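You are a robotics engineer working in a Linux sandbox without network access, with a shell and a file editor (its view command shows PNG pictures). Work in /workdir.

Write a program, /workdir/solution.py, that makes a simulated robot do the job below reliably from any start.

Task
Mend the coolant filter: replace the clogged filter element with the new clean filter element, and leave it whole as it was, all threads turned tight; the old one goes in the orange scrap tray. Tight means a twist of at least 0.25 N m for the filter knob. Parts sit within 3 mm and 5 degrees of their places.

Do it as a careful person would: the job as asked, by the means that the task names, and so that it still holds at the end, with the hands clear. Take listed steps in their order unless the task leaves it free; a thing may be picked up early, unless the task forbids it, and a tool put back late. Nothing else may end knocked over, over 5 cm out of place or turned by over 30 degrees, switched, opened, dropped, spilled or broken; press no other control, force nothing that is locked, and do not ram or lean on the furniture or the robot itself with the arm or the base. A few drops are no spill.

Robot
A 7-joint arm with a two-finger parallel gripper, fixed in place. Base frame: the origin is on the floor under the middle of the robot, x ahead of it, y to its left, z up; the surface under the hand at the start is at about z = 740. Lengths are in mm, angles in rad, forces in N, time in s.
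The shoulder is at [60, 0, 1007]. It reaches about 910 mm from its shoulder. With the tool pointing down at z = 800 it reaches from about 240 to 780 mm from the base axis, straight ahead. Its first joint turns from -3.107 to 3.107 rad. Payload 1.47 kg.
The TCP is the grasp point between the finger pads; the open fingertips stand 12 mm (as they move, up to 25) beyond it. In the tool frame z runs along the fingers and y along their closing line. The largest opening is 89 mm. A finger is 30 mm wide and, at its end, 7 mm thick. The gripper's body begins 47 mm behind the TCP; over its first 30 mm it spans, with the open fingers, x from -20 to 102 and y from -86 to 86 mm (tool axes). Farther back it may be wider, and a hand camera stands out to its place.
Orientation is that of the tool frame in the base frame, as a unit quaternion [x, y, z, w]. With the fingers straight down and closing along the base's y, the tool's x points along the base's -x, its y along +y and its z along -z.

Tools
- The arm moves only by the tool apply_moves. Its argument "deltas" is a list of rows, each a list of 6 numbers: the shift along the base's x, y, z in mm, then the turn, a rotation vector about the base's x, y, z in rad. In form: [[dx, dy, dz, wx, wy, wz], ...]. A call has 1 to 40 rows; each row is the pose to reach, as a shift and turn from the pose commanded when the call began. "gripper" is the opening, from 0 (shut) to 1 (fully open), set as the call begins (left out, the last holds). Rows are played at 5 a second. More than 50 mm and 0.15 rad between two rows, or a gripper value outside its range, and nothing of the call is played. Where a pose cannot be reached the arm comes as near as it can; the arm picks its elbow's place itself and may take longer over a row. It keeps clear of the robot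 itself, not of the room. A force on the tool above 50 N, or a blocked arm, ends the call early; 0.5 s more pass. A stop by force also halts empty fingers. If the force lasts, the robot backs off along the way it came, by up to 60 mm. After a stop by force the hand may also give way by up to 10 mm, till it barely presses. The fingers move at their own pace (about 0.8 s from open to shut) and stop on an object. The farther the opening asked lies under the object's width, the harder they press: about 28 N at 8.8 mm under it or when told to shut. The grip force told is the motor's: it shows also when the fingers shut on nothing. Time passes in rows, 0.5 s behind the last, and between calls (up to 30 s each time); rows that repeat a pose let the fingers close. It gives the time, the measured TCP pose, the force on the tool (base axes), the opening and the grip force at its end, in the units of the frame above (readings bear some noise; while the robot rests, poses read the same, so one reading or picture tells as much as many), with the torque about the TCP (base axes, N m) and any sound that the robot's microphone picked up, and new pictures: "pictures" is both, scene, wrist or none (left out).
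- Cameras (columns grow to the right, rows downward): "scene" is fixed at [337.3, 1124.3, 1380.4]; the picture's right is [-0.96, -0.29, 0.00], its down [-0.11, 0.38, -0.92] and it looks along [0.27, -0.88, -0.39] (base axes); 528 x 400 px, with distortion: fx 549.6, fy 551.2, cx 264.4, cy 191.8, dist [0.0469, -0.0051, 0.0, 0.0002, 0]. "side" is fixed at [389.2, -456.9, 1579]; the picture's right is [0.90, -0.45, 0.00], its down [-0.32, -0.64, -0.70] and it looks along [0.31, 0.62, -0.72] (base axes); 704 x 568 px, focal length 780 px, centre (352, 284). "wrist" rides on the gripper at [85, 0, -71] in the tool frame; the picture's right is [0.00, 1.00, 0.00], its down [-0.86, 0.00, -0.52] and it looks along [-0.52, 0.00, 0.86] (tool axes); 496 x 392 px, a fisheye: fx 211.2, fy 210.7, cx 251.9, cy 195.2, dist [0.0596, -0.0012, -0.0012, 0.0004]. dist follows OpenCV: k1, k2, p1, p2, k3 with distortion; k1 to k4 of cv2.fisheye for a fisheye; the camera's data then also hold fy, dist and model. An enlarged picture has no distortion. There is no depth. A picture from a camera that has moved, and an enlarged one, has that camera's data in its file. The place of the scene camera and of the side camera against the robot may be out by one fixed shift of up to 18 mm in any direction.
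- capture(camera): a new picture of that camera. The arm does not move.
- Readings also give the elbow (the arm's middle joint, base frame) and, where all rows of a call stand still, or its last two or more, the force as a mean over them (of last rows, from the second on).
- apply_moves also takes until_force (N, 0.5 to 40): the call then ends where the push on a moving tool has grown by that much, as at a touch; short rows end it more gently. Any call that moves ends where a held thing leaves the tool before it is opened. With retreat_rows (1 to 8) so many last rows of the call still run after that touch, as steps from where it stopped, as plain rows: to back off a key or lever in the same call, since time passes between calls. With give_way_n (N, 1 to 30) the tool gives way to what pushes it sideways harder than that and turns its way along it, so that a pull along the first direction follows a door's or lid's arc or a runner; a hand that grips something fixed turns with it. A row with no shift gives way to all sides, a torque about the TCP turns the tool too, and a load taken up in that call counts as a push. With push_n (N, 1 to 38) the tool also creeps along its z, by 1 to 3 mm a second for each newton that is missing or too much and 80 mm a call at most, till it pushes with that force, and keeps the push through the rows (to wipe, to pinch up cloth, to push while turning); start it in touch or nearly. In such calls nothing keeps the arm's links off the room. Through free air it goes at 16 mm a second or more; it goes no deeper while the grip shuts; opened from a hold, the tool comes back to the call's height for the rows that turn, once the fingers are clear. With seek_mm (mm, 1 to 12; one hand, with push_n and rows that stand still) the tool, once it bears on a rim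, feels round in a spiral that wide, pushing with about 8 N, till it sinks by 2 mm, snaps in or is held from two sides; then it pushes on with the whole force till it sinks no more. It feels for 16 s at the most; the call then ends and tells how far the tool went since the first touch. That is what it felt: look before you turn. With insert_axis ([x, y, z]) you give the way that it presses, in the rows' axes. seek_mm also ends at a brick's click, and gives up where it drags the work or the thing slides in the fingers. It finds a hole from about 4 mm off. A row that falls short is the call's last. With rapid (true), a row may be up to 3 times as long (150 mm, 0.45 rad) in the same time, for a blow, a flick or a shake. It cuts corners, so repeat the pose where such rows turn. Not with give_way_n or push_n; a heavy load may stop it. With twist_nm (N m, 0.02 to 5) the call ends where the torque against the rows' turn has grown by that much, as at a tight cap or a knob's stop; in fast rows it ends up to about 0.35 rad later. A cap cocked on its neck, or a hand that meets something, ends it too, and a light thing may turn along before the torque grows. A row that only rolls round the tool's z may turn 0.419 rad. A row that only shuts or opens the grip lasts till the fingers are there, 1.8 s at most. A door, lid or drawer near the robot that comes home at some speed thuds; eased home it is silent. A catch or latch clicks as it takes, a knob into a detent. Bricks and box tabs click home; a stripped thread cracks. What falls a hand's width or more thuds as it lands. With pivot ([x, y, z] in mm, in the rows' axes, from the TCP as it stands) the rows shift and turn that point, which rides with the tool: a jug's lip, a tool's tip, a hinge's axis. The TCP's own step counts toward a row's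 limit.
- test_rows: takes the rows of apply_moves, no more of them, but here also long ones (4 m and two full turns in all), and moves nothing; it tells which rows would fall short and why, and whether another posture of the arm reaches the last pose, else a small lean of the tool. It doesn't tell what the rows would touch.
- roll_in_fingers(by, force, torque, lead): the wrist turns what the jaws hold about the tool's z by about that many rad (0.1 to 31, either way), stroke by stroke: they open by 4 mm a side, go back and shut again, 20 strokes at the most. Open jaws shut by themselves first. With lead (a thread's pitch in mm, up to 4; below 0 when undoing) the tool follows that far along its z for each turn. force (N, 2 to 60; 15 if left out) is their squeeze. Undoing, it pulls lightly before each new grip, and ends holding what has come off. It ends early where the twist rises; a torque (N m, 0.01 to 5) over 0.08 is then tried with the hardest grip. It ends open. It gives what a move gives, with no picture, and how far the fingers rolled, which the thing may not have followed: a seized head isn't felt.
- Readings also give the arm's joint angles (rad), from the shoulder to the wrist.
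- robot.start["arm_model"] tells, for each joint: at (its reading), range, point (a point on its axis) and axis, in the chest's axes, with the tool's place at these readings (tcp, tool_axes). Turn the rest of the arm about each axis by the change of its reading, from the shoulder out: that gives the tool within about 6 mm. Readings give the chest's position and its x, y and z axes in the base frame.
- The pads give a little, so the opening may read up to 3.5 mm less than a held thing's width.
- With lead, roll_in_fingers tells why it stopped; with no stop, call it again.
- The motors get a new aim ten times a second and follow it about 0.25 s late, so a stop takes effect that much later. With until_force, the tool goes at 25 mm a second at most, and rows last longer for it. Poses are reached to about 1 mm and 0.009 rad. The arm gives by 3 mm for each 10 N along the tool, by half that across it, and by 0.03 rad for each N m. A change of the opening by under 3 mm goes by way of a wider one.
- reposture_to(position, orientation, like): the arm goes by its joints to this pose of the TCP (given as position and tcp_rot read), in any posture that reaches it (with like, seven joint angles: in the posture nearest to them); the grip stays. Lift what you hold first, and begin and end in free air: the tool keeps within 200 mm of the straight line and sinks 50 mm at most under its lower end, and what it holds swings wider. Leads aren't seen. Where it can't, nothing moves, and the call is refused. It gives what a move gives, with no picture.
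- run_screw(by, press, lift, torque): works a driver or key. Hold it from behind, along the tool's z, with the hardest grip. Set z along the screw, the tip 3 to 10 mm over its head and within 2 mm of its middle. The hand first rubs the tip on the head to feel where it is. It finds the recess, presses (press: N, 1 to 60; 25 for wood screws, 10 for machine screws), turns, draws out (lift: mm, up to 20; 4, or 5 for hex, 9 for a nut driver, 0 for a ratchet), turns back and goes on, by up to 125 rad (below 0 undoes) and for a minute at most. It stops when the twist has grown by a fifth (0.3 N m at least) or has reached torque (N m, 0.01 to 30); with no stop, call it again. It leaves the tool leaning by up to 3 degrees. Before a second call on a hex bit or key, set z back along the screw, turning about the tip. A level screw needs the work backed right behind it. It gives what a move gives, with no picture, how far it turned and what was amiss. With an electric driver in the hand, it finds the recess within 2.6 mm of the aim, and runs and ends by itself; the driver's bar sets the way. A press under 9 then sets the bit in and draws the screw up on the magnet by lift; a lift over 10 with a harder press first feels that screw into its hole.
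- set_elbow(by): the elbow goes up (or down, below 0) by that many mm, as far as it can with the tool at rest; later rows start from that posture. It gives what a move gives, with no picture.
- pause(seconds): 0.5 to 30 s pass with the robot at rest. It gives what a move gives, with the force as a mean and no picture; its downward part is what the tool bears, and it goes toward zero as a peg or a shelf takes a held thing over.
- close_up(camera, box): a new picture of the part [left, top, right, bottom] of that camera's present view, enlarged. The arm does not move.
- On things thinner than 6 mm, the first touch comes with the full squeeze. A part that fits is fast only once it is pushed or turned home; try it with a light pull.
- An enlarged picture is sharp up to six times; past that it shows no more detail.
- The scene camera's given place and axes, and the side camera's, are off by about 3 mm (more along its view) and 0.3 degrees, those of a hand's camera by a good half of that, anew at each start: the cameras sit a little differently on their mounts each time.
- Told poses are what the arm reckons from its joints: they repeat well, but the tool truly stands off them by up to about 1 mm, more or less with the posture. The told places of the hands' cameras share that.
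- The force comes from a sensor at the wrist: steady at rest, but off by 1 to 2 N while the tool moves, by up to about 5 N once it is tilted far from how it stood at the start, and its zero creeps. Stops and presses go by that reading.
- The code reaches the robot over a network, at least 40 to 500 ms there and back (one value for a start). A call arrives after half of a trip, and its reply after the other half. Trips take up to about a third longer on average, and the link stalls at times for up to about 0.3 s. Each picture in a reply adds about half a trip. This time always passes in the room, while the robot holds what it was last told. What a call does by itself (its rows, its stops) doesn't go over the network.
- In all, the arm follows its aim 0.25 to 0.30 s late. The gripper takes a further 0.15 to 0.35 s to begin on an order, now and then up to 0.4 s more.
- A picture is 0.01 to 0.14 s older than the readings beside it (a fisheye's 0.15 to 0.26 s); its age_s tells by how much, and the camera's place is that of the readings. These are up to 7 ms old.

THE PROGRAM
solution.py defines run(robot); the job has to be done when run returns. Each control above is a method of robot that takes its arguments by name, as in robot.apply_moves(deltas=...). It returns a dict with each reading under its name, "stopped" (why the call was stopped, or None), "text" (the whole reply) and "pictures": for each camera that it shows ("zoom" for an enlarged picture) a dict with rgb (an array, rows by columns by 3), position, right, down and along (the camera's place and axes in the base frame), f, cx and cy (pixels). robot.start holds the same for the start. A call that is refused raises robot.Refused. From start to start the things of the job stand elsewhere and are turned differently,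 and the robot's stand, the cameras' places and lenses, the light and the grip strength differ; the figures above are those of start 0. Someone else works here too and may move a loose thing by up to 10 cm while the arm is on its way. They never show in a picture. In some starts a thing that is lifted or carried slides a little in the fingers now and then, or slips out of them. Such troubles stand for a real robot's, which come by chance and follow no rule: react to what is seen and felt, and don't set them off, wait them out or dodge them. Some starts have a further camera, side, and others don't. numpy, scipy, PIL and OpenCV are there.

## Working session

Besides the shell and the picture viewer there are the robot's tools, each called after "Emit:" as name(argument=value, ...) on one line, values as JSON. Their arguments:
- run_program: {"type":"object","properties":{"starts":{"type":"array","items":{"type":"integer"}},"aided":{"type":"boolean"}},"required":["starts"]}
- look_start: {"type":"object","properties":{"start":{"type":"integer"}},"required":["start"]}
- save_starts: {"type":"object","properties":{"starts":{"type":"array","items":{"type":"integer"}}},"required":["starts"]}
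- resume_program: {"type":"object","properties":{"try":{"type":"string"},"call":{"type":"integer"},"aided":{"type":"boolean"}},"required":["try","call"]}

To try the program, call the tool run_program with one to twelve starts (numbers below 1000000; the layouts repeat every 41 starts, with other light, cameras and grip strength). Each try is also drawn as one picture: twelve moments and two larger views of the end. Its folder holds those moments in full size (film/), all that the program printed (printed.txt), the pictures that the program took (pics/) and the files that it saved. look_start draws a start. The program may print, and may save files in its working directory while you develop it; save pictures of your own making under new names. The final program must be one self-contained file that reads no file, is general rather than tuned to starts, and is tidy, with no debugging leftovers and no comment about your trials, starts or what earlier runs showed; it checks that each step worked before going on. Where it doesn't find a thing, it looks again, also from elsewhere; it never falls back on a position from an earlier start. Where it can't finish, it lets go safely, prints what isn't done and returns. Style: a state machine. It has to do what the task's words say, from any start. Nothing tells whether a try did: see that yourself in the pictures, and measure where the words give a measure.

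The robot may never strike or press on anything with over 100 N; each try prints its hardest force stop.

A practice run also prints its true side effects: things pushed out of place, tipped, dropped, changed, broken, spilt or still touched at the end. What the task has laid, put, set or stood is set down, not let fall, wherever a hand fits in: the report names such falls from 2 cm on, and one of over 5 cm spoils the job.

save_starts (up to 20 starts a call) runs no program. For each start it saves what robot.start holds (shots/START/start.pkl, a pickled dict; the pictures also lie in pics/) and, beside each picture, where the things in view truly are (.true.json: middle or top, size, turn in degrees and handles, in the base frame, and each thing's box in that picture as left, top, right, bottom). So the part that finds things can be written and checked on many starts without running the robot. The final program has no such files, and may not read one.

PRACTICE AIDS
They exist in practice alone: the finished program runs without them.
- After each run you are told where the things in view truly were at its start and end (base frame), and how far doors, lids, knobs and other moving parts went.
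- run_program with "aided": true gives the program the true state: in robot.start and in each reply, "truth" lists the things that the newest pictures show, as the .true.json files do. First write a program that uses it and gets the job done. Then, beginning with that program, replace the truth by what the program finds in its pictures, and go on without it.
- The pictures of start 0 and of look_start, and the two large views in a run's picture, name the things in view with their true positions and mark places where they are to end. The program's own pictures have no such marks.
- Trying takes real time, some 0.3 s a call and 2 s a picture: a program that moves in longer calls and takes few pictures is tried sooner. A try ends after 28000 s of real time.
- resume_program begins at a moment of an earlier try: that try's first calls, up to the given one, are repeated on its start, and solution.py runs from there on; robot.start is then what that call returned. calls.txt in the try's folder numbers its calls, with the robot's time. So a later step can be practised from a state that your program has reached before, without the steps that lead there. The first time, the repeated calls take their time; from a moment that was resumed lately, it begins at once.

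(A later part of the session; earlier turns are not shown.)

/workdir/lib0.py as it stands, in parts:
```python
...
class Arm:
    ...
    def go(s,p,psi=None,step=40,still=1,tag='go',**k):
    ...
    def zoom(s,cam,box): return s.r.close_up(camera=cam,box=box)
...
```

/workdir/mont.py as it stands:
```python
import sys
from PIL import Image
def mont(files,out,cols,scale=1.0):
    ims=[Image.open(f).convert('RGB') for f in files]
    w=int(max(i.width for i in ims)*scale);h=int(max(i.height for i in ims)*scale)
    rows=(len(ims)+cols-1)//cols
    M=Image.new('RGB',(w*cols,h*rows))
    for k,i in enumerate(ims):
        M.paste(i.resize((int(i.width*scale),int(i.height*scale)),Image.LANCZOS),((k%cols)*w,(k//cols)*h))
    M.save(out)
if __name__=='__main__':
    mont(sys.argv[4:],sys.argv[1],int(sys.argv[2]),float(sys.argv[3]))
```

```bash
cd /workdir; ls runs/006_start0/pics/*.png; python3 mont.py v/a.png 4 1 runs/006_start0/pics/*zoom*.png runs/006_start0/pics/*wrist*.png
```

```text
runs/006_start0/pics/023_zoom.png
runs/006_start0/pics/033_zoom.png
runs/006_start0/pics/036_zoom.png
runs/006_start0/pics/038_zoom.png
runs/006_start0/pics/041_scene.png
runs/006_start0/pics/042_zoom.png
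runs/006_start0/pics/044_zoom.png
runs/006_start0/pics/046_wrist.png
runs/006_start0/pics/047_zoom.png
```

View /workdir/v/a.png

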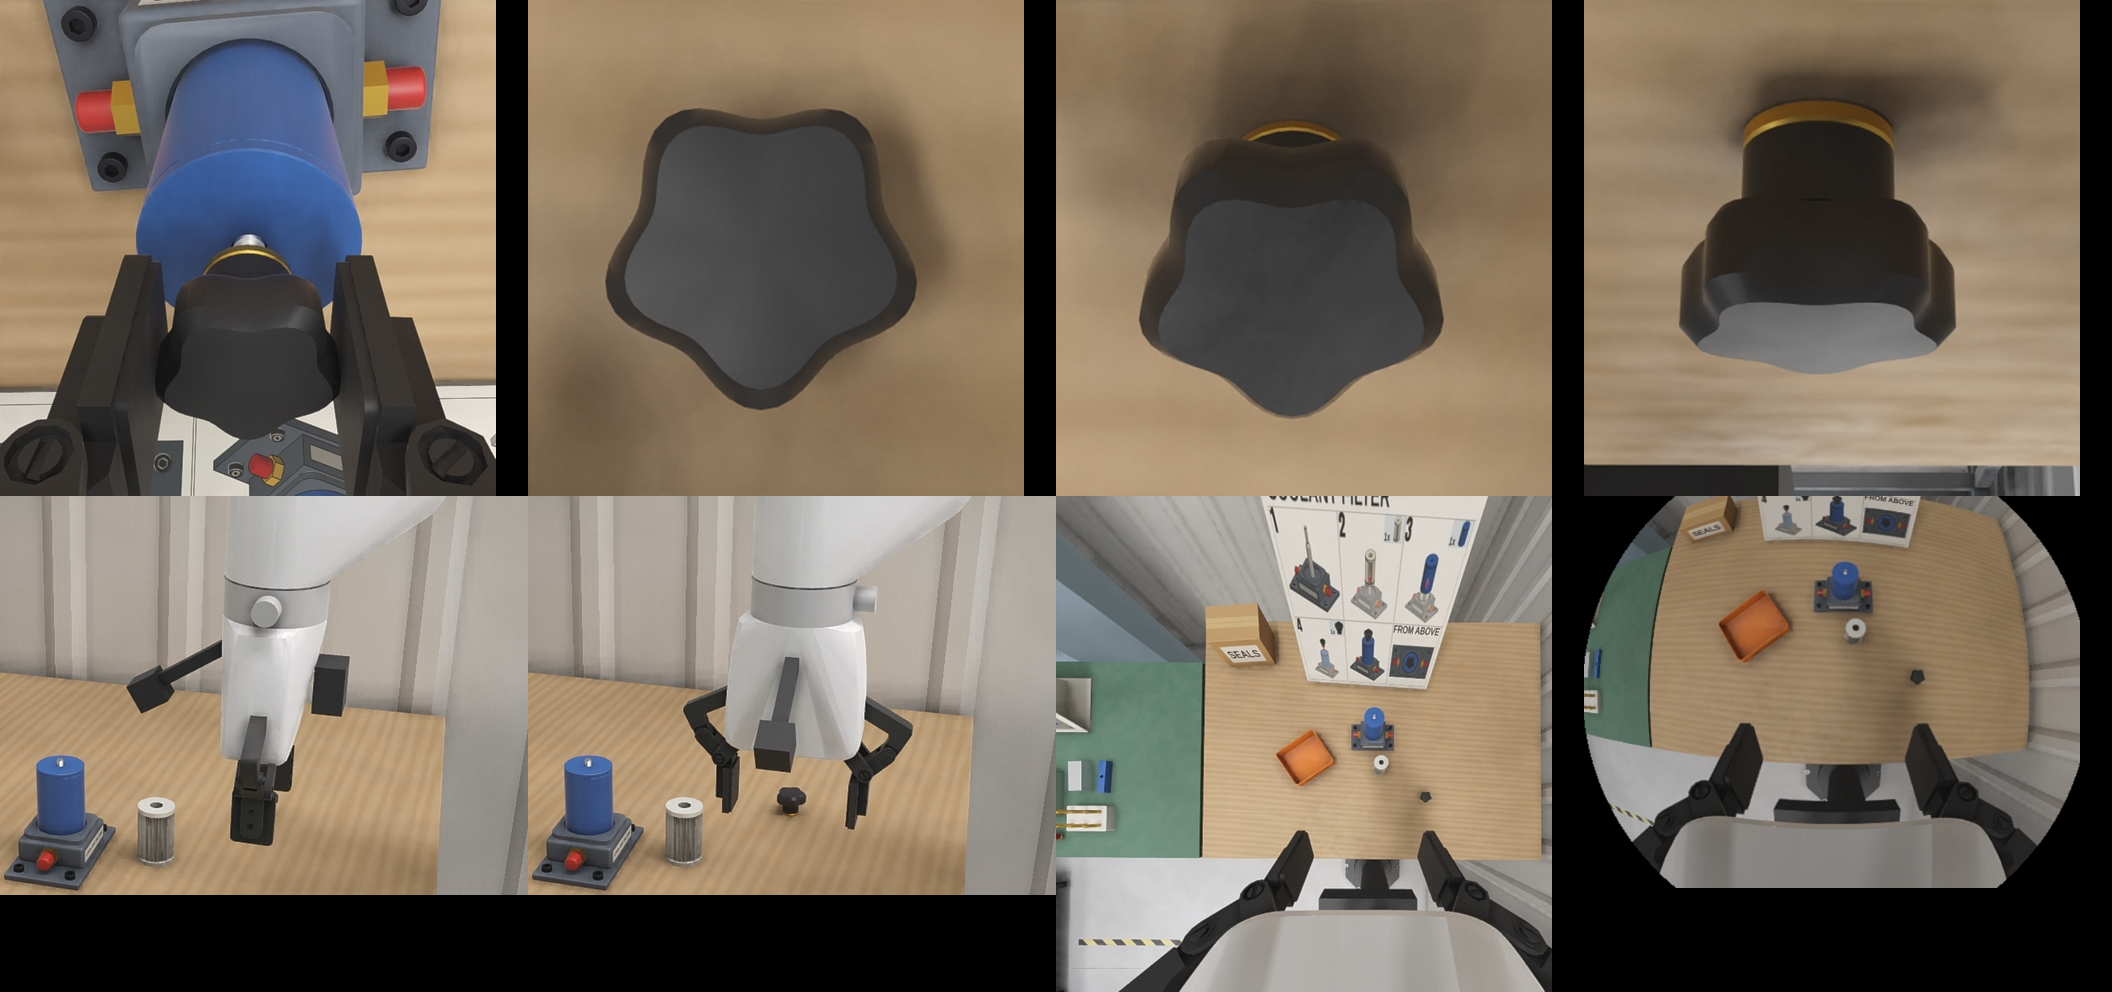

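```bash
cd /workdir; mkdir -p src; cat > src/a_head.py <<'E'
"""Replace the clogged element of the coolant filter.

A state machine (class Job) unscrews the knob, lifts off the bowl, sets the old
element down in the scrap tray, and puts the clean element, the bowl and the
knob back on the stud.  Every part is found in the hand camera's pictures by
fitting its outline, on the bench as well as in the fingers.
Lengths are in mm, angles in rad, forces in N, torques in N m.
"""
from collections import Counter, namedtuple
from functools import cached_property
from itertools import product

import cv2
import numpy as np
from scipy import ndimage
from scipy.optimize import least_squares
from scipy.spatial.transform import Rotation

X, Y, Z = np.eye(3)

BENCH_Z = 740.0
SEAT_Z = BENCH_Z + 36.0         # where the element and the bowl stand on the filter's head
STUD_TIP_Z = SEAT_Z + 91.0
TRAY_FLOOR_Z = BENCH_Z + 4.0
TRAY_RIM_Z = BENCH_Z + 35.0
TRAY_SIZE = np.array([150.0, 130.0])
THREAD_PITCH = 1.25
TIGHT = 0.25
TIGHTENING_TORQUE = 0.42


class Setback(Exception):
    """A step did not work; the job has to take stock before it goes on."""


class Impossible(Exception):
    """The job cannot be finished."""


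# ------------------------------------------------------------------ geometry

def unit(v):
    return v / np.maximum(np.linalg.norm(v, axis=-1, keepdims=True), 1e-9)


def turn(vector):
    """The rotation matrix of a rotation vector."""
    return Rotation.from_rotvec(vector).as_matrix()


def turn_vector(matrix):
    return Rotation.from_matrix(matrix).as_rotvec()


def angle_between(a, b):
    return np.arctan2(np.linalg.norm(np.cross(a, b)), a @ b)


def swing(a, b):
    """The shortest rotation vector that takes direction a to direction b."""
    return unit(np.cross(a, b)) * angle_between(a, b)


def wrap(angle, period=2 * np.pi):
    return (angle + period / 2) % period - period / 2


def heading_of(v):
    return np.arctan2(v[1], v[0])


def at_height(point, z):
    return np.array([point[0], point[1], z], float)


def level_distance(a, b):
    return np.hypot(a[..., 0] - b[..., 0], a[..., 1] - b[..., 1])


def pointing_down(yaw):
    """Tool axes with the fingers straight down and the camera toward yaw."""
    return turn(yaw * Z) @ np.diag([1.0, -1.0, -1.0])


def grid(half_sizes, step):
    """Offsets that fill a box."""
    ticks = [step * np.arange(-int(h / step), int(h / step) + 1) for h in half_sizes]
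    return np.stack(np.meshgrid(*ticks, indexing="ij"), -1).reshape(-1, len(ticks))


def ramp(value, zero, one):
    return np.clip((value - zero) / (one - zero), 0.0, 1.0)


class Pose:
    """A place p and axes R (as columns)."""

    def __init__(self, p, R=np.eye(3)):
        self.p = np.array(p, float)
        self.R = np.array(R, float)

    def __matmul__(self, other):
        return Pose(self.apply(other.p), self.R @ other.R)

    @property
    def axis(self):
        return self.R[:, 2]

    def apply(self, points):
        return points @ self.R.T + self.p

    def local(self, points):
        return (points - self.p) @ self.R

    def inverse(self):
        return Pose(-self.p @ self.R, self.R.T)

    def shifted(self, shift):
        return Pose(self.p + shift, self.R)

    def at_height(self, z):
        return Pose(at_height(self.p, z), self.R)


E
cat > src/b_shape.py <<'E'
# -------------------------------------------------------------------- shapes

class Shape:
    """A round or five-lobed solid about its z axis, with the origin at half height.

    Each row of the profile, from the foot up, gives: height, radius, depth of
    the lobes, and whether a line shows there.
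    """
    SIDES = 60
    LOBES = 5

    def __init__(self, profile):
        self.profile = np.array(profile, float)
        self.height = self.profile[-1, 0]
        self.profile[:, 0] -= self.height / 2
        self.radius = (self.profile[:, 1] + self.profile[:, 2]).max()
        self.lobed = bool(self.profile[:, 2].any())
        rings = [self.profile[0]]
        for low, high in zip(self.profile, self.profile[1:]):
            pieces = int((high[0] - low[0]) / 2.5) + 1
            rings += [(low + (high - low) * k / pieces) * [1, 1, 1, 0] for k in range(1, pieces)]
            rings.append(high)
        self._build_mesh(np.array(rings))

    def _build_mesh(self, rings):
        angles = np.arange(self.SIDES) * 2 * np.pi / self.SIDES
        r = rings[:, 1:2] + rings[:, 2:3] * np.cos(self.LOBES * angles)
        here = np.stack([r * np.cos(angles), r * np.sin(angles), rings[:, :1] + 0 * r], -1)
        beside = np.roll(here, -1, 1)
        normals = unit(np.cross(beside[1:] - here[:-1], here[1:] - beside[:-1]))

        def joined(around, upward):
            return np.concatenate([around.reshape(-1, 3), upward.reshape(-1, 3)])

        self.vertices = here.reshape(-1, 3)
        self.faces = ((here[:-1] + beside[1:]) / 2).reshape(-1, 3)
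        self.normals = normals.reshape(-1, 3)
        self.edge_points = joined((here + beside)[1:-1] / 2, (here[1:] + here[:-1]) / 2)
        self.edge_tangents = unit(joined((beside - here)[1:-1], here[1:] - here[:-1]))
        self.edge_sides = joined(normals[:-1], normals), joined(normals[1:], np.roll(normals, 1, 1))
        self.edge_drawn = np.zeros(len(self.edge_points), bool)
        drawn = np.repeat(rings[1:-1, 3] > 0, self.SIDES)
        self.edge_drawn[:len(drawn)] = drawn

    def contains(self, points, skin=0.15):
        z = points[..., 2]
        radius, lobe = (np.interp(z, self.profile[:, 0], self.profile[:, k]) for k in (1, 2))
        radius = radius + lobe * np.cos(self.LOBES * np.arctan2(points[..., 1], points[..., 0]))
        return (np.abs(z) < self.height / 2 - skin) & (level_distance(points, 0 * Z) < radius - skin)

    def lines(self, eye):
        """Points and tangents of the outline and of the creases that show from eye."""
        to_eye = eye - self.edge_points
        left, right = (np.einsum("ij,ij->i", side, to_eye) > 0 for side in self.edge_sides)
        shown = np.flatnonzero((left != right) | (left & self.edge_drawn))
        if self.lobed:
            steps = np.arange(1.0, 30.0, 1.5)[:, None, None]
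            shown = shown[~self.contains(self.edge_points[shown] + steps * unit(to_eye[shown])).any(0)]
        return self.edge_points[shown], self.edge_tangents[shown]

    def surface(self, eye, count=60):
        """Some points of the side that faces eye."""
        facing = np.maximum(np.einsum("ij,ij->i", self.normals, unit(eye - self.faces)) - 0.25, 0)
        share = np.cumsum(facing)
        return self.faces[np.searchsorted(share, (np.arange(count) + 0.5) / count * share[-1])]

    def depth(self, R):
        """How far the solid reaches below its middle when it is turned by R."""
        return -(self.vertices @ R[2]).min()

    def spins(self, count=8):
        """The turns about its own axis that look different."""
        count = count if self.lobed else 1
        return [turn(Z * 2 * np.pi / self.LOBES * k / count) for k in range(count)]


BOWL = Shape([(0, 25, 0, 0), (0, 25.1, 0, 1), (0, 28, 0, 1), (76, 28, 0, 1), (82, 28, 0, 1),
              (82, 4.7, 0, 1), (82, 4.6, 0, 0)])
ELEMENT = Shape([(0, 7.9, 0, 0), (0, 8, 0, 1), (0, 22, 0, 1), (4, 22, 0, 0), (64, 22, 0, 1),
                 (70, 22, 0, 1), (70, 8, 0, 1), (70, 7.9, 0, 0)])
KNOB = Shape([(0, 4, 0, 0), (0, 10.3, 0, 1), (2, 10.3, 0, 1), (14, 10.2, 0, 0), (14, 15.2, 1.9, 0),
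              (17, 17.3, 2.15, 0), (27, 17.3, 2.15, 0), (30, 15.2, 1.9, 1), (30, 1, 0, 0)])


E
cat > src/c_vision.py <<'E'
# -------------------------------------------------------------------- vision

Fit = namedtuple("Fit", "pose support colour")


def finger_reach(width):
    """How far the fingertips stand beyond the TCP at this opening."""
    return np.interp(width, [0, 20, 37, 56, 70, 89], [25, 25, 24, 21.5, 18.5, 12])


class View:
    """A picture with its camera (axes: right, down, along) and the hand that shows in it."""

    def __init__(self, picture, camera, tool, width, bench_colour=None):
        self.rgb = np.asarray(picture["rgb"], np.float32)
        self.size = np.array(self.rgb.shape[1::-1])
        self.focal = np.array([picture["f"], picture.get("fy", picture["f"])])
        self.centre = np.array([picture["cx"], picture["cy"]])
        self.fisheye = picture["dist"] if picture.get("model") == "fisheye" else None
        self.camera, self.tool, self.width = camera, tool, width
        self.bench_colour = bench_colour

    def project(self, points):
        local = self.camera.local(points)
        if self.fisheye is None:
            return local[..., :2] / np.maximum(local[..., 2:], 1.0) * self.focal + self.centre
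        off_axis = np.arctan2(np.hypot(local[..., :1], local[..., 1:2]), local[..., 2:])
        bent = off_axis * np.polyval([*self.fisheye[::-1], 1.0], off_axis ** 2)
        return unit(local[..., :2]) * bent * self.focal + self.centre

    def scale_at(self, point):
        """Pixels to a millimetre."""
        return self.focal[0] / np.linalg.norm(point - self.camera.p)

    def shows(self, points):
        """Which points are in the picture and not behind the hand."""
        pixels = self.project(points)
        shown = ((pixels > 3) & (pixels < self.size - 4)).all(-1)
        shown &= unit(self.camera.local(points))[..., 2] > 0.45
        eye = self.tool.local(self.camera.p)
        ray = self.tool.local(points) - eye + 1e-9
        gap, tip = self.width / 2, finger_reach(self.width)
        boxes = [((-16, gap + 0.3, tip - 46), (16, gap + 9, tip + 1)),
                 ((-13, gap + 2, -60), (13, gap + 15, tip - 6)),
                 ((-18, gap + 1, -90), (18, 95, tip - 36)),
                 ((-30, 0, -150), (27, 60, -45))]
        for (low, high), side in product(boxes, ([1, 1, 1], [1, -1, 1])):
            a, b = (np.multiply(low, side) - eye) / ray, (np.multiply(high, side) - eye) / ray
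            enter, leave = np.minimum(a, b).max(-1), np.maximum(a, b).min(-1)
            shown &= ~((enter < leave) & (enter < 1) & (leave > 0))
        return shown

    def sample(self, image, pixels):
        index = np.clip(np.rint(pixels).astype(int), 0, self.size - 1)
        return image[index[..., 1], index[..., 0]]

    @cached_property
    def tones(self):
        """The picture, smoothed and with its dark parts spread out."""
        return np.log(cv2.GaussianBlur(self.rgb, (0, 0), 0.8) + 40.0)

    @cached_property
    def colours(self):
        """Warmth (red over blue) and lightness as logarithms; both are zero on the bench."""
        ratio = np.log((cv2.GaussianBlur(self.rgb, (0, 0), 1.0) + 4.0) / (self.bench_colour + 4.0))
        return ratio[..., 0] - ratio[..., 2], ratio.mean(-1)

    def edge_maps(self, slack):
        """For eight directions: how clearly an edge runs across it within slack pixels."""
        tones = cv2.GaussianBlur(self.tones, (0, 0), 0.8)
        dx, dy = (cv2.Sobel(tones, cv2.CV_32F, *order, scale=1 / 8) for order in ((1, 0), (0, 1)))
        xx, yy, xy = (dx * dx).sum(-1), (dy * dy).sum(-1), (dx * dy).sum(-1)
        direction = 0.5 * np.arctan2(2 * xy, xx - yy)
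        strength = np.sqrt(xx + yy)
        strength /= 0.012 + cv2.dilate(strength, np.ones((5, 5), np.uint8))
        window = cv2.getStructuringElement(cv2.MORPH_ELLIPSE, (2 * int(slack) + 1,) * 2)
        maps = [strength * np.cos(direction - k * np.pi / 8) ** 16 for k in range(8)]
        return np.array([cv2.GaussianBlur(cv2.dilate(m, window), (0, 0), 0.3 + slack / 2) for m in maps])

    def lines(self, shape, pose):
        """The shape's visible lines: own points, their pixels, and normals in the picture."""
        points, tangents = shape.lines(pose.local(self.camera.p))
        shown = self.shows(pose.apply(points))
        points, tangents = points[shown], tangents[shown]
        pixels = self.project(pose.apply(points))
        along = unit(self.project(pose.apply(points + 0.1 * tangents)) - pixels)
        return points, pixels, along[:, ::-1] * [1, -1]

    def match(self, shape, pose, reach):
        """Pair the shape's lines with edges up to reach pixels away.

        Gives own points, the edges' pixels, the normals, and how clear each edge is (0 to 1).
        """
        points, pixels, normals = self.lines(shape, pose)
        if not len(points):
            return points, pixels, normals, np.zeros(0)
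        across = np.arange(-int(2 * reach) - 3, int(2 * reach) + 4) / 2
        spots = (pixels[:, None, None] + across[:, None, None] * normals[:, None, None]
                 + np.arange(-2, 3)[:, None] * (normals[:, ::-1] * [1, -1])[:, None, None])
        strips = cv2.remap(self.tones, spots.reshape(len(points), -1, 2).astype(np.float32), None,
                           cv2.INTER_LINEAR, borderMode=cv2.BORDER_REPLICATE)
        strips = strips.reshape(*spots.shape[:3], 3).mean(2)
        slope = np.linalg.norm(strips[:, 2:] - strips[:, :-2], axis=-1)
        before, middle, after = slope[:, :-2], slope[:, 1:-1], slope[:, 2:]
        merit = np.where((middle >= before) & (middle > after), middle, 0.0)
        best = np.argmax(np.sqrt(merit) * np.exp(-0.5 * (across[2:-2] / reach) ** 2), 1)
        before, middle, after, merit = (a[np.arange(len(best)), best] for a in (before, middle, after, merit))
        fraction = np.clip((after - before) / (2 * (2 * middle - before - after) + 1e-9), -1, 1)
        offset = across[2:-2][best] + fraction / 2
        return points, pixels + offset[:, None] * normals, normals, ramp(merit, 0.008, 0.035)


def refine(views, shape, guess, slack, axes=np.eye(3)):
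    """Draw a pose onto the edges; slack is its freedom in shift and turn along the given axes."""
    change = np.zeros(6)
    pose = guess
    for reach in (6, 4, 3, 2, 2, 1.5):
        matrix = np.diag(1 / np.square(slack))
        pull = -matrix @ change
        for view in views:
            points, found, normals, clarity = view.match(shape, pose, reach)
            placed = pose.apply(points)
            pixels = view.project(placed)
            miss = ((found - pixels) * normals).sum(1)
            motions = [*axes.T, *(np.cross(axis, placed - pose.p) for axis in axes.T)]
            slopes = np.array([((view.project(placed + 1e-3 * m) - pixels) * normals).sum(1) / 1e-3
                               for m in motions])
            weight = 0.3 * clarity / (1 + (miss / (0.4 * reach)) ** 2)
            matrix = matrix + (slopes * weight) @ slopes.T
            pull = pull + slopes @ (weight * miss)
        change += np.linalg.solve(matrix, pull)
        pose = Pose(guess.p + axes @ change[:3], turn(axes @ change[3:]) @ guess.R)
    return pose


E
cat > dv.py <<'E'
import json,glob,numpy as np,cv2
from PIL import Image
src=''.join(open(f).read() for f in sorted(glob.glob('/workdir/src/[a-c]_*.py')))
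exec(src)
def campose(d): return Pose(d['position'],Rotation.from_matrix(np.array([d['right'],d['down'],d['along']]).T).as_matrix())
MOUNT=Pose([85.2,0.2,-70.1],Rotation.from_matrix(np.array([[0,1,0],[-0.8553,0,-0.5181],[-0.5181,0,0.8553]]).T).as_matrix())
def load(png,width=89,corr=None):
    d=json.load(open(png[:-4]+'.json')); d['rgb']=np.array(Image.open(png).convert('RGB'))
    c=campose(d); tool=c@MOUNT.inverse()
    return View(d,c if corr is None else c@corr,tool,width,np.array([165,135,100.]))
def draw(view,items,S=2):
    im=cv2.resize((255*(view.rgb/255)**0.7).astype(np.uint8),None,fx=S,fy=S,interpolation=cv2.INTER_CUBIC)
    for shape,pose in items:
        _,px,_=view.lines(shape,pose)
        for u in px: cv2.circle(im,tuple(np.rint(((u+0.5)*S-0.5)*16).astype(int)),16,(0,255,0),-1,cv2.LINE_AA,4)
    return im
def sheet(ims,out,cols):
    h=max(i.shape[0] for i in ims);w=max(i.shape[1] for i in ims)
    M=np.zeros((h*((len(ims)+cols-1)//cols),w*cols,3),np.uint8)
    for k,i in enumerate(ims): M[k//cols*h:k//cols*h+i.shape[0],k%cols*w:k%cols*w+i.shape[1]]=i
    Image.fromarray(M).save(out)
E
cat > t1.py <<'E'
from dv import *
np.set_printoptions(precision=2,suppress=True)
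import pickle
for i in range(6):
    s=pickle.load(open(f'shots/{i}/start.pkl','rb')); t=Pose(s['position'],np.array(s['arm_model']['tool_axes']).T); m=t.inverse()@campose(s['pictures']['wrist']); print(m.p,turn_vector(m.R@MOUNT.R.T)*57.3,[s['pictures']['wrist'][k] for k in('f','cx','cy')],s['pictures']['wrist']['rgb'].shape)
vs=[load(f'runs/006_start0/pics/0{n}_zoom.png') for n in (33,36,38)]
ims=[]
for v in vs:
    p=Pose([520,-150,755],turn(Z*np.pi))
    for k in range(8): p=refine([v],KNOB,p,[5,5,5,1e-4,1e-4,.3])
    print(p.p,turn_vector(p.R)); ims.append(draw(v,[(KNOB,p)])[150:900,130:830])
sheet(ims,'v/a.png',3)
print(sorted(glob.glob('runs/004_start0/pics/*zoom.png')))
E
python3 t1.py
```

```text
[ 85.11   0.4  -70.11] [-0.02 -0.   -0.05] [211.2, 251.9, 195.2] (392, 496, 3)
[ 84.53  -0.3  -69.87] [ 0.03  0.17 -0.03] [211.2, 251.9, 195.2] (392, 496, 3)
[ 84.42  -0.02 -69.97] [-0.02  0.14  0.03] [211.2, 251.9, 195.2] (392, 496, 3)
[ 85.54  -0.48 -70.06] [0.01 0.09 0.01] [211.2, 251.9, 195.2] (392, 496, 3)
[ 84.55  -0.22 -70.26] [-0.01  0.06 -0.02] [211.2, 251.9, 195.2] (392, 496, 3)
[ 85.47  -0.3  -70.13] [ 0.08  0.12 -0.05] [211.2, 251.9, 195.2] (392, 496, 3)
[ 520.25 -149.76  754.5 ] [ 0.   -0.   -3.12]
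[ 518.31 -149.03  752.28] [-0.   -0.    3.06]
[ 516.01 -148.04  752.79] [-0.   -0.    3.14]
['runs/004_start0/pics/022_zoom.png', 'runs/004_start0/pics/025_zoom.png', 'runs/004_start0/pics/027_zoom.png', 'runs/004_start0/pics/034_zoom.png', 'runs/004_start0/pics/035_zoom.png', 'runs/004_start0/pics/038_zoom.png', 'runs/004_start0/pics/041_zoom.png', 'runs/004_start0/pics/042_zoom.png', 'runs/004_start0/pics/045_zoom.png', 'runs/004_start0/pics/046_zoom.png', 'runs/004_start0/pics/052_zoom.png', 'runs/004_start0/pics/056_zoom.png', 'runs/004_start0/pics/057_zoom.png', 'runs/004_start0/pics/060_zoom.png', 'runs/004_start0/pics/061_zoom.png', 'runs/004_start0/pics/063_zoom.png', 'runs/004_start0/pics/064_zoom.png', 'runs/004_start0/pics/071_zoom.png', 'runs/004_start0/pics/074_zoom.png', 'runs/004_start0/pics/078_zoom.png', 'runs/004_start0/pics/081_zoom.png', 'runs/004_start0/pics/084_zoom.png', 'runs/004_start0/pics/085_zoom.png']
```

View /workdir/v/a.png

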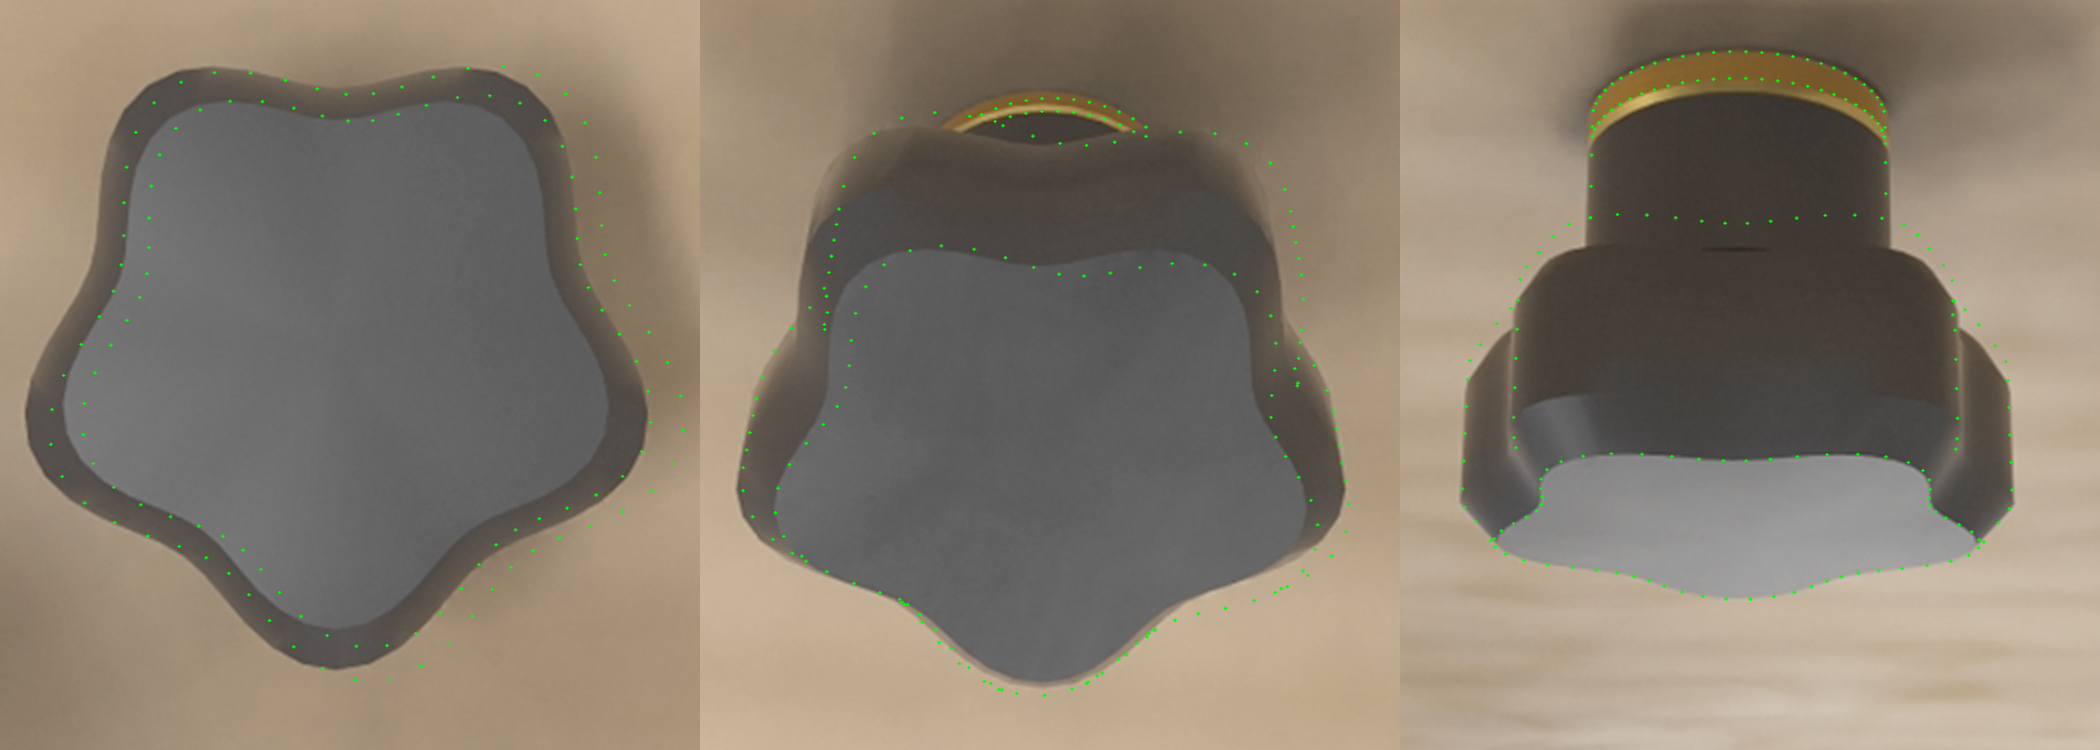

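```bash
cd /workdir; cat lib0.py > solution.py; cat >> solution.py <<'E'
def run(robot):
    global show
    show=lambda *a:None
    np.set_printoptions(precision=2,suppress=True,linewidth=200)
    a=Arm(robot); x,y=730,30
    def rep(tag,r):
        c=r['pictures']['wrist']; C=np.array([c['right'],c['down'],c['along']]).T
        print(tag,r['time'],'tcp-cmd',np.array(r['position'])-a.p,'rot',(Rot.from_quat(r['tcp_rot'])*a.R.inv()).as_rotvec()*1000,'tcp in cam',(np.array(r['position'])-c['position'])@C)
    rep('start',robot.start)
    rep('go',a.go([550,0,1050],0.0,pictures='wrist'))
    for p,psi in (([x,y,940],0),([x,y,940],1.5),([x,y,910],1.5),([560,-150,820],0.5),([x,y,940],1.5)):
        if psi==0.5: a.go([560,-150,940])
        elif a.p[2]<900: a.go([560,-150,940])
        rep('go',a.go(p,psi,still=0,pictures='wrist'))
        for k in range(3):
            rep('  still',robot.apply_moves(deltas=[[0]*6],pictures='wrist'))
    for k in range(8):
        r=a.go(a.p+[0.3,0,0],still=1); print(np.array(r['position'])-a.p)
E
```

```text
(no output)
```

Emit:
run_program(starts=[4], aided=true)

```text
start 4: the program ran to its end; ended at 54 s after 31 calls; force stops 0; side effects: none; picture: runs/007_start4/film.png
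truly, at the start (base frame, mm): clean filter element middle [750.0, -208.0, 775.0], turned 173.0 degrees; filter bowl middle [730.0, 30.0, 817.0], turned -90.0 degrees; filter knob middle [729.0, 30.0, 873.0], turned -90.0 degrees; orange scrap tray top [595.0, 271.0, 744.0], turned -126.0 degrees
truly, at the end (base frame, mm): clean filter element middle [750.0, -208.0, 775.0], turned 173.0 degrees; filter bowl middle [730.0, 30.0, 817.0], turned -90.0 degrees; filter knob middle [729.0, 30.0, 873.0], turned -90.0 degrees; orange scrap tray top [595.0, 271.0, 744.0], turned -126.0 degrees; filter leaflet middle [958.0, 106.0, 873.0], turned -95.0 degrees; scrap tray middle [595.0, 271.0, 757.0], turned -126.0 degrees
start 0.0 tcp-cmd [0. 0. 0.] rot [0. 0. 0.] tcp in cam [  0.18  36.03 103.87]
go 5.5 tcp-cmd [ 0.2 -0.   0.2] rot [ 0. -4. -2.] tcp in cam [ -0.35  37.17 104.11]
go 8.0 tcp-cmd [ 0.   0.1 -0.6] rot [0. 2. 0.] tcp in cam [  0.04  37.08 104.06]
  still 9.3 tcp-cmd [-0.2  0.2  0.1] rot [2. 0. 0.] tcp in cam [ -0.26  37.   104.34]
  still 10.6 tcp-cmd [-0.2  0.2  0.1] rot [2. 0. 0.] tcp in cam [ -0.27  36.99 104.34]
  still 12.0 tcp-cmd [-0.2  0.2  0.1] rot [2. 0. 0.] tcp in cam [ -0.18  36.99 104.34]
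go 15.3 tcp-cmd [0.4 0.  0.4] rot [-1.36  1.46  1.47] tcp in cam [ -0.74  36.48 104.09]
  still 16.6 tcp-cmd [0.3 0.  0.4] rot [-1.36  1.46 -2.72] tcp in cam [ -0.56  36.4  103.77]
  still 17.9 tcp-cmd [0.4 0.  0.4] rot [-1.36  1.46 -2.72] tcp in cam [ -0.46  36.39 103.77]
  still 19.3 tcp-cmd [0.4 0.  0.4] rot [-1.36  1.46 -2.72] tcp in cam [ -0.46  36.39 103.77]
go 20.7 tcp-cmd [-0.3  0.  -0.5] rot [-1.26  4.29 -2.72] tcp in cam [ -0.32  36.4  103.77]
  still 22.1 tcp-cmd [-0.1  0.4  0. ] rot [-1.36  1.46 -1.36] tcp in cam [ -0.49  36.45 104.04]
  still 23.5 tcp-cmd [-0.1  0.4  0. ] rot [-1.36  1.46 -1.36] tcp in cam [ -0.49  36.45 104.04]
  still 24.8 tcp-cmd [-0.1  0.4  0. ] rot [-1.36  1.46 -1.36] tcp in cam [ -0.49  36.45 104.04]
go 30.1 tcp-cmd [-0.3 -0.8  0.3] rot [ 0.45  6.31 -4.7 ] tcp in cam [ -0.7   37.08 104.27]
  still 31.4 tcp-cmd [-0.4 -0.5  0.4] rot [ 0.95  4.37 -0.83] tcp in cam [ -0.65  37.06 104.32]
  still 32.8 tcp-cmd [-0.4 -0.5  0.4] rot [ 0.95  4.37 -0.83] tcp in cam [ -0.65  37.1  104.24]
  still 34.2 tcp-cmd [-0.4 -0.5  0.4] rot [ 0.95  4.37 -0.83] tcp in cam [ -0.66  37.1  104.24]
go 38.8 tcp-cmd [ 0.1  0.3 -0.8] rot [-2.93 -2.73 -1.36] tcp in cam [ -0.66  36.54 103.56]
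  still 40.1 tcp-cmd [-0.2  0.1 -0.2] rot [-3.03 -5.55 -2.72] tcp in cam [ -0.77  36.21 103.79]
  still 41.4 tcp-cmd [-0.2  0.1 -0.3] rot [-3.03 -5.55 -2.72] tcp in cam [ -0.76  36.24 103.93]
  still 42.7 tcp-cmd [-0.2  0.1 -0.3] rot [-3.03 -5.55 -2.72] tcp in cam [ -0.77  36.24 103.93]
[-0.5  0.1 -0.3]
[-0.8  0.1 -0.3]
[ 0.   0.7 -0.1]
[-0.3  0.6 -0.1]
[ 0.1 -0.2 -0.2]
[-0.2 -0.2 -0.2]
[ 0.1 -0.2 -0.3]
[-0.2 -0.1 -0.3]
```

```bash
cd /workdir; head -c 600 runs/007*/printed.txt
```

```text
start 0.0 tcp-cmd [0. 0. 0.] rot [0. 0. 0.] tcp in cam [  0.18  36.03 103.87]
go 5.5 tcp-cmd [ 0.2 -0.   0.2] rot [ 0. -4. -2.] tcp in cam [ -0.35  37.17 104.11]
go 8.0 tcp-cmd [ 0.   0.1 -0.6] rot [0. 2. 0.] tcp in cam [  0.04  37.08 104.06]
  still 9.3 tcp-cmd [-0.2  0.2  0.1] rot [2. 0. 0.] tcp in cam [ -0.26  37.   104.34]
  still 10.6 tcp-cmd [-0.2  0.2  0.1] rot [2. 0. 0.] tcp in cam [ -0.27  36.99 104.34]
  still 12.0 tcp-cmd [-0.2  0.2  0.1] rot [2. 0. 0.] tcp in cam [ -0.18  36.99 104.34]
go 15.3 tcp-cmd [0.4 0.  0.4] rot [-1.36  1.46  1.47] tcp in cam [ -0.74  36.48 104.09]
  still 1
```

```bash
cd /workdir; python3 - <<'E'
import re
s=open('src/b_shape.py').read()
s=s[:s.index('BOWL = Shape')]
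s+='''BOWL = Shape([(0, 24.9, 0, 0), (0, 25, 0, 1), (0, 28, 0, 1), (76, 28, 0, 1), (82, 28, 0, 1),
              (82, 4.7, 0, 1), (82, 4.6, 0, 0)])
ELEMENT = Shape([(0, 7.9, 0, 0), (0, 8, 0, 1), (0, 22, 0, 1), (64, 22, 0, 1),
                 (70, 22, 0, 1), (70, 8, 0, 1), (70, 7.9, 0, 0)])
KNOB = Shape([(0, 4, 0, 0), (0, 10.5, 0, 1), (2, 10.5, 0, 0), (2.6, 10, 0, 1), (16, 10, 0, 0),
              (16, 15.2, 1.9, 0), (19, 17.3, 2.15, 0), (27, 17.3, 2.15, 0), (30, 15.2, 1.9, 1),
              (30, 1, 0, 0)])


def looks_blue(warmth, lightness):
    return ramp(warmth, -0.7, -1.0)


def looks_black(warmth, lightness):
    glaring = ramp(warmth, -0.25, -0.4) * ramp(lightness, 0.0, -0.3)
    return np.maximum(ramp(lightness, -0.7, -1.1), glaring) * ramp(warmth, -0.85, -0.65)


def looks_white(warmth, lightness):
    return ramp(warmth, -0.08, -0.22) * ramp(warmth, -0.75, -0.6) * ramp(lightness, -1.3, -0.9)


def looks_brown(warmth, lightness):
    return ramp(lightness, -0.1, -1.0) * ramp(warmth, -0.45, -0.3) * ramp(warmth, 0.9, 0.6)


def looks_orange(warmth, lightness):
    return ramp(warmth, 0.4, 0.7) * ramp(lightness, -1.9, -1.6)


def looks_like_bench(warmth, lightness):
    return (np.abs(warmth) < 0.25) & (lightness > -0.8)


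class Part:
    """A loose part, and where it was last seen (None while that isn't known)."""

    def __init__(self, name, shape, looks, grip_depth):
        self.name, self.shape, self.looks = name, shape, looks
        self.grip_depth = grip_depth    # how far under its top the TCP goes
        self.pose = None

    def foot(self, pose):
        return pose.p - pose.axis * self.shape.height / 2

    def lowest(self, pose):
        return pose.p[2] - self.shape.depth(pose.R)

    def resting(self, place, floor, R=np.eye(3)):
        return Pose(at_height(place, floor + self.shape.depth(R)), R)


'''
open('src/b_shape.py','w').write(s)
s=open('src/c_vision.py').read()
s+='''def colour_probes(view, shape, pose):
    """Visible points on the shape and just beside its outline, with weights that compare them."""
    inside = pose.apply(shape.surface(pose.local(view.camera.p)))
    angles = np.arange(24) * np.pi / 12
    across = turn(swing(Z, unit(view.camera.p - pose.p)))
    outward = np.cos(angles)[:, None] * across[:, 0] + np.sin(angles)[:, None] * across[:, 1]
    vertices = pose.apply(shape.vertices[::2])
    outside = vertices[np.argmax(unit(vertices - view.camera.p) @ outward.T, 0)] + 3.5 * outward
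    inside, outside = inside[view.shows(inside)], outside[view.shows(outside)]
    weights = [np.full(len(points), sign / max(len(points), 8)) for points, sign in ((inside, 1), (outside, -0.6))]
    return np.concatenate([inside, outside]), np.concatenate(weights)


def assess(view, part, pose):
    """How well the edges and the colours of a picture bear out a pose."""
    _, pixels, _ = view.lines(part.shape, pose)
    _, found, _, clarity = view.match(part.shape, pose, 3)
    support = clarity @ ramp(np.linalg.norm(found - pixels, axis=1), 1.8, 0.8)
    in_all = len(part.shape.lines(pose.local(view.camera.p))[0])
    probes, weights = colour_probes(view, part.shape, pose)
    colours = (view.sample(channel, view.project(probes)) for channel in view.colours)
    return Fit(pose, support / max(len(pixels), 0.7 * in_all), part.looks(*colours) @ weights)


def search(view, part, guesses, offsets, step, slack, axes=np.eye(3), keep=5):
    """Try each guess at each offset (step mm apart), refine the best few, and give the best fit."""
    edges = view.edge_maps(max(1.5, 0.55 * step * view.scale_at(guesses[0].p)))
    likeness = part.looks(*view.colours)
    ranked = []
    for guess in guesses:
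        points, _, normals = view.lines(part.shape, guess)
        if len(points) < 25:
            continue
        chosen = np.linspace(0, len(points) - 1, 70).astype(int)
        direction = np.rint(heading_of(normals[chosen].T) * 8 / np.pi).astype(int) % 8
        pixels = view.project(guess.apply(points[chosen]) + offsets[:, None])
        index = np.clip(np.rint(pixels).astype(int), 0, view.size - 1)
        probes, weights = colour_probes(view, part.shape, guess)
        score = edges[direction, index[..., 1], index[..., 0]].mean(1)
        score += 0.4 * view.sample(likeness, view.project(probes + offsets[:, None])) @ weights
        for _ in range(keep if len(guesses) < keep else 2):
            best = np.argmax(score)
            ranked.append((score[best], guess.shifted(offsets[best])))
            score[np.linalg.norm(offsets - offsets[best], axis=1) < 1.8 * step] = -1.0
    ranked.sort(key=lambda entry: -entry[0])
    fits = [assess(view, part, refine([view], part.shape, pose, slack, axes)) for _, pose in ranked[:keep]]
    return max(fits, key=merit, default=Fit(guesses[0], 0.0, 0.0))


def merit(fit):
    return fit.support + 0.4 * fit.colour


'''
s=s.replace('''        merit = np.where((middle >= before) & (middle > after), middle, 0.0)
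        best = np.argmax(np.sqrt(merit) *''','''        peak = np.where((middle >= before) & (middle > after), middle, 0.0)
        best = np.argmax(np.sqrt(peak) *''').replace("after, merit = (","after, peak = (").replace("after, merit))","after, peak))").replace("ramp(merit,","ramp(peak,")
open('src/c_vision.py','w').write(s)
E
cat >> dv.py <<'E'
knob=Part('knob',KNOB,looks_black,-3); bowl=Part('bowl',BOWL,looks_blue,10); new=Part('new',ELEMENT,looks_white,10); old=Part('old',ELEMENT,looks_brown,10)
np.set_printoptions(precision=2,suppress=True,linewidth=200)
def crop(view,items,size=500):
    im=draw(view,items,3); px=np.concatenate([view.project(p.apply(s.vertices)) for s,p in items])*3
    c=(px.min(0)+px.max(0))/2; h=int((px.max(0)-px.min(0)).max()*1.15)
    return cv2.resize(cv2.getRectSubPix(im,(h,h),tuple(c)),(size,size),interpolation=cv2.INTER_AREA)
E
sed -i 's/,16,(0,255,0)/,22,(0,255,0)/' dv.py
cat > t1.py <<'E'
from dv import *
import time
R='runs/004_start0/pics/%03d_zoom.png';S='runs/006_start0/pics/%03d_zoom.png'
L=[(S%33,89,knob,[520,-150,755]),(S%36,89,knob,[520,-150,755]),(S%38,89,knob,[520,-150,755]),(R%25,37,knob,[730,30,921]),
(R%38,89,bowl,[730,30,817]),(R%45,56,bowl,[730,30,932]),(R%52,89,bowl,[659,-150,781]),(R%56,70,old,[730,30,811]),(R%63,44,old,[730,30,931]),(R%71,70,old,[648,258,779]),(R%78,70,new,[621,6,775]),(R%84,43,new,[730,30,916])]
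ims=[]
for f,w,part,c in L:
    v=load(f,w); t=time.time()
    fit=search(v,part,[Pose(c,s) for s in part.shape.spins()],grid([8,8,4],2),2,[5,5,5,.05,.05,.3])
    print(part.name,fit.pose.p-c,fit.pose.axis[:2]*57.3,'%.2f %.2f'%fit[1:],'%.2f s'%(time.time()-t)); ims.append(crop(v,[(part.shape,fit.pose)]))
sheet(ims,'v/a.png',4)
E
python3 t1.py
```

```text
knob [ 0.55  1.91 -3.72] [0.11 0.27] 0.51 0.87 0.42 s
knob [-1.71  1.71 -3.66] [0.   0.25] 0.63 0.85 0.37 s
knob [-4.51  1.96 -2.37] [0.03 0.03] 0.71 0.85 0.37 s
knob [-0.83 -1.82 -3.29] [ 0.98 -0.97] 0.85 0.77 0.31 s
bowl [-0.37 -1.24 -2.9 ] [-0.29 -0.28] 0.78 0.83 0.27 s
bowl [-1.17 -1.28 -4.9 ] [-0.18 -0.41] 0.91 0.95 0.27 s
bowl [-0.44 -1.51 -4.43] [-0.17  0.09] 0.91 0.95 0.27 s
old [-0.52 -2.12 -4.63] [-0.59  0.03] 0.80 0.60 0.27 s
old [-1.8  -2.36 -4.23] [-0.32 -0.56] 0.83 0.88 0.27 s
old [-1.34 -2.19 -5.43] [-0.2   0.04] 0.85 0.42 0.25 s
new [-0.28 -3.04 -5.19] [-0.44  1.12] 0.85 1.00 0.22 s
new [-1.42 -2.87 -3.9 ] [-0.28 -0.62] 0.86 0.70 0.21 s
```

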